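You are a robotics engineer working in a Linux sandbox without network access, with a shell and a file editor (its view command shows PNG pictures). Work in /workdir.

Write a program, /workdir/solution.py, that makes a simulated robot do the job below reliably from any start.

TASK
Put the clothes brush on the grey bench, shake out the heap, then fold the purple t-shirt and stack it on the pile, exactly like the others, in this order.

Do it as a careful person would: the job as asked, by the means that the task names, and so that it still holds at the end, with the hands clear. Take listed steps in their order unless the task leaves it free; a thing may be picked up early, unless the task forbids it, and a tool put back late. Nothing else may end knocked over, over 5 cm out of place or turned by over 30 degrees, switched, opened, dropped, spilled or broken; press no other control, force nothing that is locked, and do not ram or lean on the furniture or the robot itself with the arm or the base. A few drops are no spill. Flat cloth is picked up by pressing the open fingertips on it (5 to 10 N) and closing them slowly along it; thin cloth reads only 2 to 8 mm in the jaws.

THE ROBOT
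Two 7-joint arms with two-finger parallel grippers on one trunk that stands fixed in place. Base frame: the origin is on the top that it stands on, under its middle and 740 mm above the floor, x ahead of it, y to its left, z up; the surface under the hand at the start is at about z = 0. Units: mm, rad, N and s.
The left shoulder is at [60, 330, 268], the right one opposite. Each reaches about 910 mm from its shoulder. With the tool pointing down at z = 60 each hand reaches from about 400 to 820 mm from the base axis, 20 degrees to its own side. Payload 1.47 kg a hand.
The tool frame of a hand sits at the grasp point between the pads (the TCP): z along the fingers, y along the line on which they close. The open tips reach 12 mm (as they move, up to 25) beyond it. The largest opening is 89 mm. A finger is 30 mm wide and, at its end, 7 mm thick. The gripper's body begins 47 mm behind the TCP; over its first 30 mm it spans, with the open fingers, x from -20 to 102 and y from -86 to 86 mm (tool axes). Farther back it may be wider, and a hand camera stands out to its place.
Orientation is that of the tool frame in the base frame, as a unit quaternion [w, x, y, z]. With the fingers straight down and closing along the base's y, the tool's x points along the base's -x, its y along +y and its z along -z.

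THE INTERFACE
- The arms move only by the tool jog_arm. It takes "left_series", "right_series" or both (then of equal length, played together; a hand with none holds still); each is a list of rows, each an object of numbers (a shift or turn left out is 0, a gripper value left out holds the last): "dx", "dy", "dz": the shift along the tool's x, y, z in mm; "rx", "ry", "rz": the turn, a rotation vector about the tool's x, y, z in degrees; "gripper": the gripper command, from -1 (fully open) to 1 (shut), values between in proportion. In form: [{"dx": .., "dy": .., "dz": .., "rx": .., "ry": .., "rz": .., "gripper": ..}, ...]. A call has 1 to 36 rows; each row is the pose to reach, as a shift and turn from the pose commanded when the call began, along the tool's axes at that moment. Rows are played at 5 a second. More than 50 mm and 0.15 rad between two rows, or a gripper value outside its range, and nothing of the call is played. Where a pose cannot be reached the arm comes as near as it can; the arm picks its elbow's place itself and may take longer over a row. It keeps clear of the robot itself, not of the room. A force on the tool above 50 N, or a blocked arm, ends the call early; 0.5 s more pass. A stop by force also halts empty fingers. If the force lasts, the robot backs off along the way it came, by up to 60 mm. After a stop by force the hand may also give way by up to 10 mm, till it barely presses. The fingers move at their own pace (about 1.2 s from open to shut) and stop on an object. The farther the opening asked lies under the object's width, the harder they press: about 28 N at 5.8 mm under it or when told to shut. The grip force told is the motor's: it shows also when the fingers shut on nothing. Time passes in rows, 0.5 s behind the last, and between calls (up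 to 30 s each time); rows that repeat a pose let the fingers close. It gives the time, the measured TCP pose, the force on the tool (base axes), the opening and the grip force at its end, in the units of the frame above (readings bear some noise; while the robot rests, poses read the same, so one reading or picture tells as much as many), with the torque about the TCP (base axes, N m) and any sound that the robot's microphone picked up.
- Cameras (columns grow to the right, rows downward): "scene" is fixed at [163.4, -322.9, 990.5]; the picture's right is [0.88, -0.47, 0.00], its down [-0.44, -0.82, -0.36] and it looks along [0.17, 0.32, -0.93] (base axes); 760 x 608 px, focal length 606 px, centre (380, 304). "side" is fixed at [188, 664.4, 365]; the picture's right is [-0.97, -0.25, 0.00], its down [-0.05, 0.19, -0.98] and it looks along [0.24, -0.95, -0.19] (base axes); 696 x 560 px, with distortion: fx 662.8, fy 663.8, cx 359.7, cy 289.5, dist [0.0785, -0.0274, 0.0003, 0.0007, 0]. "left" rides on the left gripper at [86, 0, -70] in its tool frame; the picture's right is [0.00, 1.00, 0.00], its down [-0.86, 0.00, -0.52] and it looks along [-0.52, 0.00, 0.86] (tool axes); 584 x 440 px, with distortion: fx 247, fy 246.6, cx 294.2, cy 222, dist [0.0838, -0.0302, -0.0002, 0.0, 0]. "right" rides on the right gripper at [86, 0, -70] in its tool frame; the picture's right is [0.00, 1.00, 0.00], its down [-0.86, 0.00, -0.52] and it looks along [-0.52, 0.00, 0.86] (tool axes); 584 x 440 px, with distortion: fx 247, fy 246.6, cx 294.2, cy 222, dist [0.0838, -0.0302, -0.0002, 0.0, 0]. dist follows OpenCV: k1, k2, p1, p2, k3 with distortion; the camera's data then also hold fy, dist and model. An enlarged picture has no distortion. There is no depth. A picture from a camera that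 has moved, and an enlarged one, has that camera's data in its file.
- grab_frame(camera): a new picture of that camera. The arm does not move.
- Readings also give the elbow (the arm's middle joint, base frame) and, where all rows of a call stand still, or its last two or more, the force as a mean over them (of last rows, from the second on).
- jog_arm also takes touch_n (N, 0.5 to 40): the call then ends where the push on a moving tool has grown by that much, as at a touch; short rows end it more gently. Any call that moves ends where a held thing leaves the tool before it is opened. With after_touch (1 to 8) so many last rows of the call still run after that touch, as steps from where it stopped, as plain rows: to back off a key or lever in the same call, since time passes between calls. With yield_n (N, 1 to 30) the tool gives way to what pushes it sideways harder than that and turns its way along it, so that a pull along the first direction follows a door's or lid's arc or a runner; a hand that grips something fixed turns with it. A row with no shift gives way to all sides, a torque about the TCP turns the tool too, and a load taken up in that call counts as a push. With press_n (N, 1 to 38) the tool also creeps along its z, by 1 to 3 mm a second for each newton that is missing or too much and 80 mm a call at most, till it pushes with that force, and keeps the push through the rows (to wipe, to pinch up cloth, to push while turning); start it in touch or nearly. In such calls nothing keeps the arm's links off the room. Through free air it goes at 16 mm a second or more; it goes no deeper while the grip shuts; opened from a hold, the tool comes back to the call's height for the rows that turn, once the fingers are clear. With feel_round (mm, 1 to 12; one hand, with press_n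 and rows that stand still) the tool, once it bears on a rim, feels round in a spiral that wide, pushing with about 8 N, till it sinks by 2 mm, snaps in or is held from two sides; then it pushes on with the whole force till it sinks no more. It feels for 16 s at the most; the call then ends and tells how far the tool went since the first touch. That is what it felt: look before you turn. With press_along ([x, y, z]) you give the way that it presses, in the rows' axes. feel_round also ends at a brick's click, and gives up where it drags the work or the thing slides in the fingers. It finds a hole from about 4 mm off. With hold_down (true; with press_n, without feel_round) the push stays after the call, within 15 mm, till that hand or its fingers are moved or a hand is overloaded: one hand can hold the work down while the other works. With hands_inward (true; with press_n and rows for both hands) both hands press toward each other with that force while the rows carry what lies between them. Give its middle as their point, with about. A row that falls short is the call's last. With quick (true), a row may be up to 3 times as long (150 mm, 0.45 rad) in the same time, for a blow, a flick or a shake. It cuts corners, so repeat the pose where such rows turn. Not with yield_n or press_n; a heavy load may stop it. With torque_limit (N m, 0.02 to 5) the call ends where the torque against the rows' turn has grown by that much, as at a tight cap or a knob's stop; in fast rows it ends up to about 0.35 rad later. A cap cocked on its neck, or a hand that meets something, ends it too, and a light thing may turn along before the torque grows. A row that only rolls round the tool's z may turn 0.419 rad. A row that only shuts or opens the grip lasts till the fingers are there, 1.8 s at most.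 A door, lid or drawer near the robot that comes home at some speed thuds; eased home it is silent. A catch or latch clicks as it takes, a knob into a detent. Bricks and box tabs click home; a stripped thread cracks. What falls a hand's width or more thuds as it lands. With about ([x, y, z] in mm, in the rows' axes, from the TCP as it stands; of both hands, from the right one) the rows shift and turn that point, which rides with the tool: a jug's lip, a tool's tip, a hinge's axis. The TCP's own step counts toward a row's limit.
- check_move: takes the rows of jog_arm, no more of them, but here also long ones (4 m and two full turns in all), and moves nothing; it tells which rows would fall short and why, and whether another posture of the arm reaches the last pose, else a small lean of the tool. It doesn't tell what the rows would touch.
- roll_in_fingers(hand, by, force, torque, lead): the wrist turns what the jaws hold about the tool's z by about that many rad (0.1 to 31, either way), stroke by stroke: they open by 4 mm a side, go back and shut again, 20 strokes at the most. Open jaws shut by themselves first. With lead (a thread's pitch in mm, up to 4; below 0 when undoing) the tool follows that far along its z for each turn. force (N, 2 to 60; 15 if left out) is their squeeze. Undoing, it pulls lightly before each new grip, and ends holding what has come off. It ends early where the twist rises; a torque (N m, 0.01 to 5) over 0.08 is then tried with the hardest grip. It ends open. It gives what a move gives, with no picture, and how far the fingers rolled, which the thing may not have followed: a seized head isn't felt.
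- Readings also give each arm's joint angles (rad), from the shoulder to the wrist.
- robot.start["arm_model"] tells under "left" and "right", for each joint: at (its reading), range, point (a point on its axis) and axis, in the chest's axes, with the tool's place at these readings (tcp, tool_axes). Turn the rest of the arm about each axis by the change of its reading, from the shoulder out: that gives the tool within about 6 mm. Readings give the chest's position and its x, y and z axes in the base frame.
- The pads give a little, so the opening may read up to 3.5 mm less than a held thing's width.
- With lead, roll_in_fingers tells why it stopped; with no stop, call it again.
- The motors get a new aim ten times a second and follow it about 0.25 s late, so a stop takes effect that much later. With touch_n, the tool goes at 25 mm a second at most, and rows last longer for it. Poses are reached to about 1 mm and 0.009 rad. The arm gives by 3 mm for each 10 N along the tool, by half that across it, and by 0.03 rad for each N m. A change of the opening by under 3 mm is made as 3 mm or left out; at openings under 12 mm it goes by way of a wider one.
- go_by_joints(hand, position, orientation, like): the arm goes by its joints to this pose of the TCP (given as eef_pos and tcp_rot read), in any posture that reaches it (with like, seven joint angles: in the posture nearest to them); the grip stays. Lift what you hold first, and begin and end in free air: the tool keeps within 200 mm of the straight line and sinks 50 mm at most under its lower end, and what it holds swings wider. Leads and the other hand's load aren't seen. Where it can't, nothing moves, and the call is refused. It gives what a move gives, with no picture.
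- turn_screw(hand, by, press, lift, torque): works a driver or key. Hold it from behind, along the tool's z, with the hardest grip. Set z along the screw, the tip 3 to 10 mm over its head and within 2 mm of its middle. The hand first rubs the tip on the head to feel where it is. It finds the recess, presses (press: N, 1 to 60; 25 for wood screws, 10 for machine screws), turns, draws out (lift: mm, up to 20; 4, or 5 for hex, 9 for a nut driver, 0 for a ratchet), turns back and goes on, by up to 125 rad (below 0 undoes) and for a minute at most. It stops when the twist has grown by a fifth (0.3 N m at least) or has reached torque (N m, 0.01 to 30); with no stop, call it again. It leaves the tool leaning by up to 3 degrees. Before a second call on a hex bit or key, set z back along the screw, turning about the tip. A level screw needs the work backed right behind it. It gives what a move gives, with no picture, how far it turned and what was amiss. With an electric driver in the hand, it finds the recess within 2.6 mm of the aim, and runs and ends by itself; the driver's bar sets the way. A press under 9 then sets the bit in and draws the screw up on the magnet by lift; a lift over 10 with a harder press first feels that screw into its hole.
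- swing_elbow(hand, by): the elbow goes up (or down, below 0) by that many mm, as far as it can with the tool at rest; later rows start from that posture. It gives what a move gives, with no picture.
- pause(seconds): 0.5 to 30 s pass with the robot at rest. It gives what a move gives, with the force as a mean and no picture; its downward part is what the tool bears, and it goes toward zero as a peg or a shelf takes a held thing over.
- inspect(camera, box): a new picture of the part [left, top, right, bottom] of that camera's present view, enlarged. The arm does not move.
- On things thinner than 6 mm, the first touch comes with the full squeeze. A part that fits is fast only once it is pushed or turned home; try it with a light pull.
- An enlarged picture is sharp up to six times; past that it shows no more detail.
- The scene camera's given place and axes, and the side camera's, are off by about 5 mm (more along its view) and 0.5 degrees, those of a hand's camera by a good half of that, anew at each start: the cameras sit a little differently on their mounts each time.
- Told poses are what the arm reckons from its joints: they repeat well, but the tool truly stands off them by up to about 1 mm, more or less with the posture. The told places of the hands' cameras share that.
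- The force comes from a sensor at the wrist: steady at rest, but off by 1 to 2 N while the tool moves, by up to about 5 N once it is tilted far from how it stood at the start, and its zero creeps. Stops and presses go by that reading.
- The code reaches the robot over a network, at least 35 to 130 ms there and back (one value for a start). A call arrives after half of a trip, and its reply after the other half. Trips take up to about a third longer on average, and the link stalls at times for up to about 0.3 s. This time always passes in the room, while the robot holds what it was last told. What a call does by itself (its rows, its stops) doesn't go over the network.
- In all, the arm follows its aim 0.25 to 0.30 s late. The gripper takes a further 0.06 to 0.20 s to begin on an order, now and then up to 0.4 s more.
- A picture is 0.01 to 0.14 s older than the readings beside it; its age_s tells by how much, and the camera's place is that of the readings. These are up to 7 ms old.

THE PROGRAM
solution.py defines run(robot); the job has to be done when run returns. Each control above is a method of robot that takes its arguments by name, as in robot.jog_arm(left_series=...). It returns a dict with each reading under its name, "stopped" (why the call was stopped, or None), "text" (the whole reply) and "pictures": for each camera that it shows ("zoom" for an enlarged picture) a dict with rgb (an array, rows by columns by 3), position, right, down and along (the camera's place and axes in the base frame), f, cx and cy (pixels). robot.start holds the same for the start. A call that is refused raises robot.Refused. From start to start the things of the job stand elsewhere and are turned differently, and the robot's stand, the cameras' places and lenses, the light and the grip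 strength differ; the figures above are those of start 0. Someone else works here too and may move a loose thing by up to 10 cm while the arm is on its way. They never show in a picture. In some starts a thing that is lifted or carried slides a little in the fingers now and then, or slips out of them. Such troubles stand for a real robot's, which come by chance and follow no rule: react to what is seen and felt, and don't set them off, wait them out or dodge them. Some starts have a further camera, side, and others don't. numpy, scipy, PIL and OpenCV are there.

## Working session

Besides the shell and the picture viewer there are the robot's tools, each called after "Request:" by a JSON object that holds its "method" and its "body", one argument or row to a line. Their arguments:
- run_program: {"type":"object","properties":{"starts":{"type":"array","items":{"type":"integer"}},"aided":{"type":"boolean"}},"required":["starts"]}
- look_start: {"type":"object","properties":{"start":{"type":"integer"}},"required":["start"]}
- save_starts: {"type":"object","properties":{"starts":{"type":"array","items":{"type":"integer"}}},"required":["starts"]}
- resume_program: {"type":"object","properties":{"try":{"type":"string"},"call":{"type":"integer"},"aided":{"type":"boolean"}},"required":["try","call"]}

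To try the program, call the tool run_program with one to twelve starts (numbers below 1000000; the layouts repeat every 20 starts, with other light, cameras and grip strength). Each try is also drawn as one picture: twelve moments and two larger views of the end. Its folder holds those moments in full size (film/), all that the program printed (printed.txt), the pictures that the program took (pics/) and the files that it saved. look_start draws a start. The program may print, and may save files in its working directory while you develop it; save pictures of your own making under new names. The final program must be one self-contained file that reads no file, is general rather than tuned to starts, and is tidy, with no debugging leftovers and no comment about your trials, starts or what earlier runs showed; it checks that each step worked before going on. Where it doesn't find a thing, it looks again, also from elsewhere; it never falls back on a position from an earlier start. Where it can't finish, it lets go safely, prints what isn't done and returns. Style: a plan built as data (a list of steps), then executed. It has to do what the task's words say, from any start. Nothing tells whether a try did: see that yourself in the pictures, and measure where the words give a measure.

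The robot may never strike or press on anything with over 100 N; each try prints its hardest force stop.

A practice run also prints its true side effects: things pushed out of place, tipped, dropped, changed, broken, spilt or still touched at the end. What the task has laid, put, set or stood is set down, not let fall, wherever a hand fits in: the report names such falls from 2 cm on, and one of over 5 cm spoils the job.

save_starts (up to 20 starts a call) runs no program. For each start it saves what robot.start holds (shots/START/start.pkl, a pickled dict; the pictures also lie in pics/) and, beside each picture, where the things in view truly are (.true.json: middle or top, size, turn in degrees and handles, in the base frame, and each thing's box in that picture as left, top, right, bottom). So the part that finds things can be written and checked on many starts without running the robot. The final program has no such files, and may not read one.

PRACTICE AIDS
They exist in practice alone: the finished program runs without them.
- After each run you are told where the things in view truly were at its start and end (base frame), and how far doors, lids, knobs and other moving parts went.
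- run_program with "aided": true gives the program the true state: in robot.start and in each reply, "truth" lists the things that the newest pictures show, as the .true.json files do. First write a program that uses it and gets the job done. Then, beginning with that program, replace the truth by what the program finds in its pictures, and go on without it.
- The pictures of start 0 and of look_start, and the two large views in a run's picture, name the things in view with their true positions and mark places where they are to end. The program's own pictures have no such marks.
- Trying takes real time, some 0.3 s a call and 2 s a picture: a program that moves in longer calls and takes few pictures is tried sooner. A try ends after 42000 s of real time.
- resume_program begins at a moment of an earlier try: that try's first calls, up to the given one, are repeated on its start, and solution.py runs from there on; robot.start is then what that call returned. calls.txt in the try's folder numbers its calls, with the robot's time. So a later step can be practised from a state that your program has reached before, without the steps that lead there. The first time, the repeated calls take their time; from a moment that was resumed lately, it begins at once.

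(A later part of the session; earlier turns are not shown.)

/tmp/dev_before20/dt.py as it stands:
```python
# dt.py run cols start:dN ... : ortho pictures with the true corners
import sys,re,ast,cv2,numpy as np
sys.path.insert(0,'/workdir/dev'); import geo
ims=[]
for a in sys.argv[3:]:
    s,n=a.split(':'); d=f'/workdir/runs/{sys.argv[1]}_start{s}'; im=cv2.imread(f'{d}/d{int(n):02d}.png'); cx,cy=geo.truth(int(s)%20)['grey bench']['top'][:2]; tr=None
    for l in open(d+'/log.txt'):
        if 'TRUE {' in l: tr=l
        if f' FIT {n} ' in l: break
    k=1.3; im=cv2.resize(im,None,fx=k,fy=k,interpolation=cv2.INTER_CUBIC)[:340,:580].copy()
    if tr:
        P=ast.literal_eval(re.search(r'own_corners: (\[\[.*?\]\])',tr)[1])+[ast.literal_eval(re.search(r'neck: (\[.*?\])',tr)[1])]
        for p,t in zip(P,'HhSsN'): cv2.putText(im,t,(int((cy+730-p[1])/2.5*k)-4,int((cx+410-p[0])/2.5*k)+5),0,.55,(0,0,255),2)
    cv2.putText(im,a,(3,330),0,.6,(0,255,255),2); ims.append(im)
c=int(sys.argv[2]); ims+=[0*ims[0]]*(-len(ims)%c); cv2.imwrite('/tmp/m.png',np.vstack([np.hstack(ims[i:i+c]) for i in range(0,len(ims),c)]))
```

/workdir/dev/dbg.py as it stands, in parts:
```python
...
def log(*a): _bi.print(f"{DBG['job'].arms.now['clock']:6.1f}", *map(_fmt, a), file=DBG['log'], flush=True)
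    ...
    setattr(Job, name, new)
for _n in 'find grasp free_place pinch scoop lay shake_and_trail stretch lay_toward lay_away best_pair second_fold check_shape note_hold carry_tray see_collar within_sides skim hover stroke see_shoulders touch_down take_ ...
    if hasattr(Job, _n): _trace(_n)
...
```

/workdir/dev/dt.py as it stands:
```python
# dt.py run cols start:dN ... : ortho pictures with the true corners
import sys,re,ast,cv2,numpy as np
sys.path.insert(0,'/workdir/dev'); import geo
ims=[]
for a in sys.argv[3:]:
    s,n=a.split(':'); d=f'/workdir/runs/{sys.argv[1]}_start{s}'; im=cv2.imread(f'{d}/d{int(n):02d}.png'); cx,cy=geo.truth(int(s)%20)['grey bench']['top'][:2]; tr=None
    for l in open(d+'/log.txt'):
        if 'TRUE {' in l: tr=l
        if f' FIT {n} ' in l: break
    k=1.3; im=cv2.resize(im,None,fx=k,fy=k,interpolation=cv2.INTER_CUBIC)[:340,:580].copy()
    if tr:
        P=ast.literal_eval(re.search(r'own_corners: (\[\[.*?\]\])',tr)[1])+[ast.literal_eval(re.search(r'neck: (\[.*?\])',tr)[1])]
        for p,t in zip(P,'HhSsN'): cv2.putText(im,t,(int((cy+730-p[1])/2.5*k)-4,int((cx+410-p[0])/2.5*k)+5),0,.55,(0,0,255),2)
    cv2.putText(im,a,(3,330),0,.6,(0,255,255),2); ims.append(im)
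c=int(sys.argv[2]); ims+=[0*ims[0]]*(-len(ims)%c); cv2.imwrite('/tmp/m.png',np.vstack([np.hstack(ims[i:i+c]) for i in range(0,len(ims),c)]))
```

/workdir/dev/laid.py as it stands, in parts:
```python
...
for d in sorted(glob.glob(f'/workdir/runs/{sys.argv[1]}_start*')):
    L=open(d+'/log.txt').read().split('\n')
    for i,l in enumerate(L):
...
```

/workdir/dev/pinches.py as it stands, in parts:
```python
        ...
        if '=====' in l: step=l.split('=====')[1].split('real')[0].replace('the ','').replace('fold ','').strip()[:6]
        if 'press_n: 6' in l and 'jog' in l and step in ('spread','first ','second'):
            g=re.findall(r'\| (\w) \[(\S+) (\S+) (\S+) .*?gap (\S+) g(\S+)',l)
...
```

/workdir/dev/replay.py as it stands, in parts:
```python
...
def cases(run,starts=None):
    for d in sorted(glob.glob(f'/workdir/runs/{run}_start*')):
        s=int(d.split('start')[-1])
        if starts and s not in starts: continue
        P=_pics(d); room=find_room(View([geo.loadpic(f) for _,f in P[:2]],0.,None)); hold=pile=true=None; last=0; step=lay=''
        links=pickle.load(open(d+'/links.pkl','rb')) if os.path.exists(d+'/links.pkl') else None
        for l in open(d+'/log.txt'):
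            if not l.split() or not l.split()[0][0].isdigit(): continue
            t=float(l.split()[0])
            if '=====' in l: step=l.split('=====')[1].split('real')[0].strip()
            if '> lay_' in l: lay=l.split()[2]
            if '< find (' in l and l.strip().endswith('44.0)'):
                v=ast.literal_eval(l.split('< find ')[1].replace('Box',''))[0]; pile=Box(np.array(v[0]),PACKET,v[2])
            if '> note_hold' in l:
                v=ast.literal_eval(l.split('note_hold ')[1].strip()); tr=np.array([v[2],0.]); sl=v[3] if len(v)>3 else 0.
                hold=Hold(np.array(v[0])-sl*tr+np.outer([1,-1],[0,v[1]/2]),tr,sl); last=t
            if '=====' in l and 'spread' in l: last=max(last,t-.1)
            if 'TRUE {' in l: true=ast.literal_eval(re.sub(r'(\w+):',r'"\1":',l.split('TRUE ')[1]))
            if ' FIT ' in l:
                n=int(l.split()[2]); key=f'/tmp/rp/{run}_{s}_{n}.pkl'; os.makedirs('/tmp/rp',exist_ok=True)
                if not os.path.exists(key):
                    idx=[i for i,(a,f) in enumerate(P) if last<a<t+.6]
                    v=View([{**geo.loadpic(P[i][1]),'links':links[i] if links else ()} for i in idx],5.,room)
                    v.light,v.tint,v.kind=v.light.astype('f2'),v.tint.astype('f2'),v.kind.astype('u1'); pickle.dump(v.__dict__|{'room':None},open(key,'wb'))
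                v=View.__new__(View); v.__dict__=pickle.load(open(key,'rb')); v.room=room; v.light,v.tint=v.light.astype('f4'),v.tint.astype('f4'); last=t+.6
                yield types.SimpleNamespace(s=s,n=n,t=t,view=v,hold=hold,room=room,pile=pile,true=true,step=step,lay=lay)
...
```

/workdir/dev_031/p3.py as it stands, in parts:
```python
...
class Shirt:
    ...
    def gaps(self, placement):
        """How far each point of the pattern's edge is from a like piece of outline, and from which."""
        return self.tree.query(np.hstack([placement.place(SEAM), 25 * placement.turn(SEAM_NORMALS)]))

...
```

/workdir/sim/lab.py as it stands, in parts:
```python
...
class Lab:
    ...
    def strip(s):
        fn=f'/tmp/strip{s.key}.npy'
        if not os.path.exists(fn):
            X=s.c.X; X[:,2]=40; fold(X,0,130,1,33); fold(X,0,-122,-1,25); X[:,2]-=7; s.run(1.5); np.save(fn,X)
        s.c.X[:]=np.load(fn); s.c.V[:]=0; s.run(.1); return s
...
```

```bash
cd /workdir; cat > dev/gaps.py <<'EOF'
# gaps.py run... : for each two-handed pinch + lay: gaps at pinch / before the lay, and the fit that followed
import sys,re,glob
for run in sys.argv[1:]:
  for d in sorted(glob.glob(f'/workdir/runs/{run}_start*')):
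    step=None; P={}; S={}; n={'l':0,'r':0}; lay=None; w=None
    for l in open(d+'/log.txt'):
        if '=====' in l: step=l.split('=====')[1].split(' real')[0].strip()[:14]
        G={h:(float(a),float(b)) for h,a,b in re.findall(r'\| ([lr]) \[.*?\] gap ([\d.]+) g([\d.]+)',l)}
        if 'press_n: 6' in l:
            P.update(G)
            for h in G: n[h]+=1
        if G and len(G)==2 and max(g[0] for g in G.values())<25: S=G
        if '> lay_' in l: lay=l.split()[2]
        if '> note_hold' in l: w=re.search(r'\], ([\d.]+)',l)[1]
        if ' FIT ' in l and lay:
            m=re.search(r'FIT (\d+) (\S+) held (\[\[.*?\]\]) up (\w+) ends (\w*)',l)
            if lay=='lay_toward': print(d.split('/')[-1][:3],d.split('start')[-1],f'{step:14s}',f'd{m[1]:3s}',*[f"{h}x{n[h]} {P[h][0]:.1f}/{P[h][1]:4.1f}>{S[h][0]:.1f}{'*' if S[h][0]<3.35 else ' '} " for h in 'lr'],'w',w,f'{float(m[2]):5.0f}',re.sub(r'\.\d','',m[3]),m[4][0],'-' if m[5] else 'E')
            lay=None; n={'l':0,'r':0}
EOF
python3 dev/gaps.py 031 026
```

```text
031 100 spread the shi d10  lx1 4.0/21.2>4.0   rx1 4.4/20.8>4.0   w 556.0   670 [[55, -148], [607, -216]] F E
031 100 fold the first d13  lx1 4.4/20.8>4.4   rx1 4.4/21.5>4.0   w 635.9   855 [[16, -113], [651, -145]] T E
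031 100 fold the first d15  lx1 3.6/20.7>3.6   rx1 4.4/ 6.9>4.0   w 628.8   797 [[34, -144], [662, -126]] F E
031 100 spread the shi d37  lx1 4.0/20.7>4.0   rx1 3.6/ 5.5>3.2*  w 592.1   679 [[65, -152], [652, -230]] F E
031 100 fold the first d39  lx1 4.8/21.7>4.4   rx1 3.6/20.9>3.6   w 610.3   998 [[42, -107], [652, -135]] F E
031 100 fold the first d41  lx1 4.0/21.0>3.6   rx1 4.0/21.4>3.6   w 617.3   995 [[39, -159], [656, -133]] F E
031 106 spread the shi d22  lx1 4.8/ 5.5>4.8   rx1 4.4/17.2>4.0   w 595.8   728 [[87, -198], [683, -181]] T E
031 106 fold the first d25  lx1 3.6/27.7>3.6   rx1 4.0/ 8.7>3.1*  w 625.1   968 [[30, -142], [655, -160]] F E
031 107 spread the shi d12  lx1 4.4/27.6>4.0   rx1 3.6/ 5.8>2.4*  w 554.6   670 [[75, -130], [622, -222]] T E
031 107 fold the first d15  lx1 4.0/28.6>3.6   rx1 4.4/27.9>4.4   w 611.3   874 [[36, -145], [647, -136]] F E
031 108 spread the shi d17  lx1 4.3/ 3.3>2.7*  rx1 3.5/27.9>3.2*  w 610.6   848 [[50, -174], [661, -189]] T E
031 108 fold the first d20  lx1 4.1/ 7.6>4.1   rx1 4.9/27.7>4.3   w 616.4  1060 [[28, -142], [645, -144]] F E
031 109 spread the shi d13  lx1 4.0/19.8>4.0   rx1 5.0/20.4>4.0   w 564.8   772 [[79, -198], [643, -190]] T E
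031 109 fold the first d16  lx1 4.3/ 5.4>4.0   rx1 4.0/20.1>3.6   w 624.6   980 [[25, -132], [650, -131]] F E
031 109 spread the shi d52  lx1 4.0/19.7>3.3*  rx1 4.3/ 6.5>2.6*  w 584.5    72 [[191, 214], [591, -212]] F -
031 109 spread the shi d60  lx1 9.6/19.2>7.9   rx1 4.3/ 2.9>2.6*  w 538.0   133 [[49, 140], [473, -191]] F -
031 109 spread the shi d63  lx1 12.5/16.5>8.9   rx1 5.0/20.0>4.3   w 636.9   186 [[635, -10], [-0, 19]] F -
031 110 spread the shi d20  lx1 6.5/ 6.8>4.0   rx1 6.0/16.1>4.8   w 532.5   412 [[82, -137], [615, -144]] T -
031 110 spread the shi d23  lx1 4.5/27.6>4.5   rx1 4.0/27.9>4.0   w 534.1   241 [[239, 267], [283, -264]] F -
031 110 spread the shi d30  lx1 6.5/13.1>6.0   rx1 4.0/ 8.8>4.0   w 595.6   894 [[51, -143], [646, -181]] F E
031 110 fold the first d33  lx1 3.5/27.9>3.5   rx1 6.0/17.4>4.8   w 618.0   834 [[43, -137], [659, -90]] T E
031 110 fold the first d36  lx1 3.5/27.8>3.5   rx1 4.0/27.9>4.0   w 611.6   825 [[42, -140], [653, -126]] F E
031 111 spread the shi d13  lx1 3.6/27.8>3.2*  rx1 4.4/27.7>3.6   w 534.3   433 [[69, -199], [602, -163]] F -
031 111 spread the shi d17  lx1 3.6/27.9>3.6   rx1 3.6/ 4.3>2.0*  w 607.6   876 [[50, -162], [653, -232]] T E
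031 111 fold the first d21  lx1 4.0/10.5>4.0   rx1 3.6/10.6>2.8*  w 634.3   528 [[8, -10], [608, -216]] F E
031 111 fold the first d24  lx1 4.4/ 6.7>4.0   rx1 3.6/27.6>3.6   w 675.9   800 [[-32, 26], [623, -134]] F -
031 111 spread the shi d31  lx1 4.0/27.6>3.6   rx2 3.2/ 6.9>2.4*  w 591.9   314 [[612, 160], [23, 98]] F -
031 111 spread the shi d53  lx2 4.0/27.5>3.6   rx2 6.0/15.5>5.2   w 580.2   492 [[58, -121], [634, -186]] T -
031 111 spread the shi d57  lx1 4.4/27.9>4.4   rx2 3.2/10.4>3.2*  w 595.5   362 [[11, 39], [553, -206]] F -
031 111 spread the shi d68  lx1 7.2/25.5>6.4   rx1 6.4/14.5>5.2   w 553.3   343 [[88, -65], [627, -189]] T -
031 111 spread the shi d72  lx1 4.4/28.2>4.4   rx1 3.6/28.4>3.2*  w 583.6   421 [[46, -94], [626, -161]] F -
031 111 spread the shi d76  lx1 4.4/27.6>4.0   rx1 4.8/27.6>4.8   w 576.0   421 [[57, -75], [624, -178]] T -
031 111 spread the shi d80  lx1 4.8/28.3>4.4   rx1 4.8/ 6.3>4.8   w 583.0   376 [[51, -17], [604, -202]] F -
031 112 spread the shi d9   lx1 4.1/20.7>4.1   rx1 6.0/12.7>4.8   w 552.8   307 [[109, -245], [648, -121]] F E
031 112 fold the first d11  lx1 4.1/21.0>3.6   rx1 4.8/21.1>4.8   w 632.9   706 [[18, -85], [649, -139]] F E
031 112 fold the first d13  lx1 3.6/21.1>3.6   rx1 4.1/20.9>3.6   w 628.5   881 [[19, -129], [647, -145]] F E
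031 112 spread the shi d41  lx1 4.4/20.9>4.4   rx2 4.1/ 7.3>2.7*  w 582.3   516 [[64, -82], [635, -195]] T E
031 112 fold the first d43  lx1 3.6/20.9>3.6   rx1 4.1/ 6.2>4.1   w 646.4   746 [[7, 2], [633, -157]] F -
031 112 spread the shi d47  lx1 4.1/20.7>4.1   rx1 4.1/ 8.5>4.1   w 594.2   415 [[17, -25], [582, -210]] T E
031 112 fold the first d49  lx1 4.1/21.1>3.6   rx1 3.6/21.0>3.6   w 641.9   664 [[9, 36], [623, -151]] T -
031 112 spread the shi d53  lx1 3.6/ 7.2>3.2*  rx1 4.1/ 7.5>3.6   w 586.8   236 [[15, -64], [581, -219]] F E
031 112 fold the first d55  lx1 3.6/ 7.7>3.2*  rx1 4.1/20.8>3.6   w 648.1   896 [[1, 9], [630, -148]] T -
031 114 spread the shi d14  lx1 4.1/28.4>4.1   rx1 4.1/10.1>3.2*  w 582.1   714 [[61, -148], [639, -216]] T E
031 114 fold the first d16  lx1 4.8/ 7.0>4.3   rx1 3.6/ 7.4>2.8*  w 629.3   494 [[22, -93], [645, -183]] F E
031 114 fold the first d19  lx1 3.6/27.9>3.6   rx1 4.1/ 7.1>3.6   w 609.4   709 [[38, -89], [645, -140]] T E
031 114 fold the first d22  lx1 4.1/28.1>4.1   rx1 4.1/28.1>3.6   w 607.5   649 [[16, -50], [617, -135]] F E
031 114 fold the first d25  lx1 4.3/28.0>4.1   rx1 4.3/28.5>3.6   w 633.8   830 [[9, -18], [633, -131]] F -
031 114 spread the shi d31  lx1 4.1/28.0>4.1   rx2 3.2/28.0>2.8*  w 558.2   369 [[64, -82], [616, -168]] F -
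031 114 spread the shi d34  lx1 4.3/ 8.4>4.3   rx1 4.3/28.0>4.1   w 614.8   565 [[22, 9], [597, -207]] F E
031 114 fold the first d37  lx1 4.3/28.1>4.1   rx1 3.6/27.8>3.6   w 617.6   644 [[10, 1], [611, -139]] F -
031 114 spread the shi d43  lx1 4.1/ 9.8>3.6   rx2 3.6/ 9.4>3.2*  w 602.7   505 [[26, -67], [612, -208]] F -
031 114 spread the shi d45  lx1 4.8/27.9>4.3   rx1 4.8/ 5.0>4.3   w 543.7   412 [[83, -87], [621, -165]] T -
031 114 spread the shi d57  lx1 6.0/ 3.5>3.2*  rx1 4.1/28.1>3.6   w 619.4  1010 [[42, -197], [660, -148]] T E
031 114 fold the first d60  lx1 3.6/27.8>3.6   rx1 4.3/ 8.8>4.3   w 617.0   915 [[33, -129], [650, -138]] F E
031 114 fold the first d63  lx1 4.1/27.8>4.1   rx1 4.1/10.9>3.6   w 613.1   979 [[34, -119], [646, -149]] F E
031 114 fold the first d66  lx1 4.1/27.9>3.6   rx1 4.1/28.0>3.6   w 616.5   996 [[30, -142], [647, -135]] F E
031 118 spread the shi d12  lx1 3.5/28.1>3.5   rx1 6.4/16.2>4.8   w 567.2   792 [[101, -213], [668, -182]] T E
031 118 fold the first d15  lx1 3.5/28.3>3.2*  rx1 3.5/27.7>3.2*  w 623.2   957 [[26, -150], [649, -165]] F E
031 119 spread the shi d9   lx1 4.0/27.8>3.5   rx1 4.4/27.8>4.0   w 552.9  -173 [[189, 175], [189, -377]] F -
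031 119 spread the shi d19  lx1 4.0/27.8>4.0   rx1 4.0/28.5>3.5   w 534.3   186 [[41, -164], [574, -202]] F -
031 119 spread the shi d21  lx1 5.3/28.2>4.8   rx1 5.3/28.0>4.8   w 552.2   724 [[84, -151], [636, -175]] T E
031 119 fold the first d23  lx1 4.0/28.4>4.0   rx1 4.0/26.8>3.5   w 616.4  1030 [[27, -128], [643, -138]] F E
026 81 spread the shi d16  lx2 3.6/27.6>3.6   rx4 3.6/ 8.8>3.1*  w 570.6   804 [[58, -185], [628, -206]] F E
026 81 fold the first d19  lx1 6.0/11.1>4.4   rx1 3.9/ 8.3>3.6   w 622.8   883 [[41, -141], [664, -114]] F E
026 81 fold the first d22  lx1 3.6/27.6>3.6   rx1 3.6/27.2>3.6   w 616.7   903 [[33, -148], [650, -141]] F E
026 82 spread the shi d15  lx1 4.4/27.9>3.9   rx1 4.7/28.0>4.4   w 543.3   337 [[61, -164], [604, -191]] F -
026 82 spread the shi d22  lx1 4.4/28.0>3.9   rx1 5.2/28.5>4.7   w 569.2   792 [[52, -164], [618, -229]] F E
026 82 fold the first d25  lx1 3.9/27.8>3.9   rx1 3.6/27.9>3.6   w 639.3  1052 [[10, -127], [649, -144]] T E
026 82 fold the first d28  lx1 3.6/27.1>3.6   rx1 4.4/ 7.7>3.9   w 611.1   994 [[32, -135], [643, -153]] F E
026 83 spread the shi d12  lx1 4.1/23.8>4.1   rx1 6.7/ 7.2>4.8   w 575.9   774 [[87, -196], [662, -171]] T E
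026 83 fold the first d15  lx1 6.0/12.6>4.8   rx1 5.3/24.3>4.8   w 610.4   930 [[36, -142], [646, -139]] F E
026 84 spread the shi d18  lx1 8.2/15.2>6.2   rx1 5.1/24.5>5.1   w 563.8   570 [[214, 255], [265, -306]] F -
026 84 spread the shi d30  lx1 3.9/ 9.2>3.5   rx1 3.5/24.3>3.1*  w 592.6   884 [[55, -160], [643, -232]] T -
026 85 spread the shi d13  lx1 4.5/ 8.8>4.5   rx1 5.1/27.9>4.5   w 570.4   423 [[71, -189], [641, -177]] T -
026 85 spread the shi d17  lx1 4.8/ 8.4>4.5   rx1 4.5/28.0>4.5   w 537.5   486 [[98, -186], [635, -166]] F E
026 85 fold the first d20  lx1 3.8/ 9.0>3.8   rx1 7.0/15.6>5.1   w 581.7   812 [[38, -146], [619, -123]] T E
026 85 fold the first d24  lx1 3.8/27.4>3.8   rx1 3.5/28.2>3.5   w 619.3   965 [[29, -139], [648, -140]] F E
026 87 spread the shi d13  lx1 4.8/27.8>3.6   rx1 3.6/27.8>3.1*  w 543.4   545 [[126, -215], [669, -187]] T E
026 87 fold the first d16  lx1 6.5/19.8>5.3   rx1 4.1/ 8.0>4.1   w 611.0   922 [[33, -167], [644, -147]] F E
026 87 fold the first d19  lx1 4.8/28.4>4.8   rx1 4.1/10.6>3.1*  w 610.0   821 [[40, -128], [650, -159]] T E
026 87 fold the first d22  lx1 4.3/ 7.2>4.1   rx1 3.6/27.7>3.6   w 614.3   976 [[26, -160], [641, -150]] F E
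026 87 fold the first d25  lx1 4.1/27.9>3.6   rx1 4.3/ 8.3>4.1   w 608.0   804 [[36, -114], [643, -151]] T E
026 87 fold the first d31  lx1 3.6/28.3>3.6   rx1 4.1/27.6>3.6   w 620.2   687 [[14, -70], [627, -161]] F E
026 87 fold the first d34  lx1 4.1/27.8>3.6   rx1 4.1/27.6>3.6   w 638.3   902 [[14, -29], [640, -152]] F E
026 87 fold the first d37  lx1 3.6/28.1>3.6   rx1 3.6/28.2>3.6   w 614.2   735 [[15, -85], [628, -133]] F E
026 89 spread the shi d28  lx1 5.1/17.5>4.5   rx1 4.8/27.8>4.5   w 587.2   601 [[85, -166], [673, -181]] F E
026 89 fold the first d31  lx1 3.8/27.8>3.5   rx1 3.5/27.6>3.5   w 606.6   834 [[41, -85], [646, -135]] F E
026 89 fold the first d34  lx1 4.8/ 8.2>4.5   rx1 3.5/27.9>3.5   w 632.5   872 [[8, -96], [639, -142]] F E
026 89 spread the shi d53  lx1 4.8/28.5>4.5   rx1 4.5/16.7>3.8   w 605.1   746 [[30, -105], [630, -185]] F E
026 92 spread the shi d14  lx1 3.6/28.0>3.6   rx1 6.8/14.0>4.8   w 562.6   695 [[98, -185], [661, -180]] T E
026 92 fold the first d16  lx1 4.0/27.9>3.6   rx1 4.8/ 7.6>4.0   w 615.4   819 [[31, -147], [646, -132]] F E
026 93 spread the shi d12  lx1 4.1/27.7>3.7   rx1 4.8/18.3>4.1   w 568.1   680 [[68, -178], [635, -215]] F E
026 93 fold the first d15  lx1 5.4/16.9>4.8   rx1 4.1/10.7>4.1   w 607.4  1002 [[44, -136], [651, -144]] T E
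026 93 fold the first d18  lx1 4.1/27.8>3.7   rx1 3.7/27.9>3.7   w 615.1   989 [[38, -157], [653, -144]] F E
026 95 spread the shi d24  lx1 4.0/27.9>4.0   rx1 4.4/27.2>4.0   w 566.0   278 [[118, -149], [682, -198]] T -
026 95 spread the shi d28  lx1 4.0/27.7>3.6   rx1 4.0/27.5>4.0   w 571.7   646 [[64, -183], [636, -186]] T E
026 95 fold the first d31  lx1 5.2/17.0>4.4   rx1 4.0/28.0>4.0   w 590.2   944 [[52, -125], [642, -130]] F E
026 96 spread the shi d29  lx1 4.0/27.2>3.5   rx1 4.8/28.2>4.5   w 566.5   886 [[80, -183], [646, -168]] T E
026 96 fold the first d33  lx1 4.0/28.4>4.0   rx1 3.5/27.9>3.5   w 615.7  1084 [[39, -132], [655, -136]] F E
026 97 spread the shi d16  lx1 4.1/27.6>3.7   rx1 4.4/28.1>4.1   w 527.3   286 [[233, 271], [243, -255]] F -
026 97 spread the shi d21  lx1 4.1/27.7>3.7   rx1 3.7/27.8>3.1*  w 567.1   913 [[69, -184], [636, -175]] F E
026 97 fold the first d24  lx1 4.1/27.4>4.1   rx1 4.1/27.4>4.1   w 616.4  1000 [[36, -122], [653, -110]] T E
026 97 fold the first d27  lx1 3.7/28.2>3.7   rx1 4.4/ 9.2>4.1   w 615.9  1015 [[33, -143], [649, -149]] F E
```

```bash
cd /workdir; python3 dev/dt.py 031 4 111:9 111:13 111:36 111:41 111:45 111:53 111:57 111:64 111:68 111:72 112:36 112:39 114:52 114:55 114:57 114:60
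```

```text
(no output)
```

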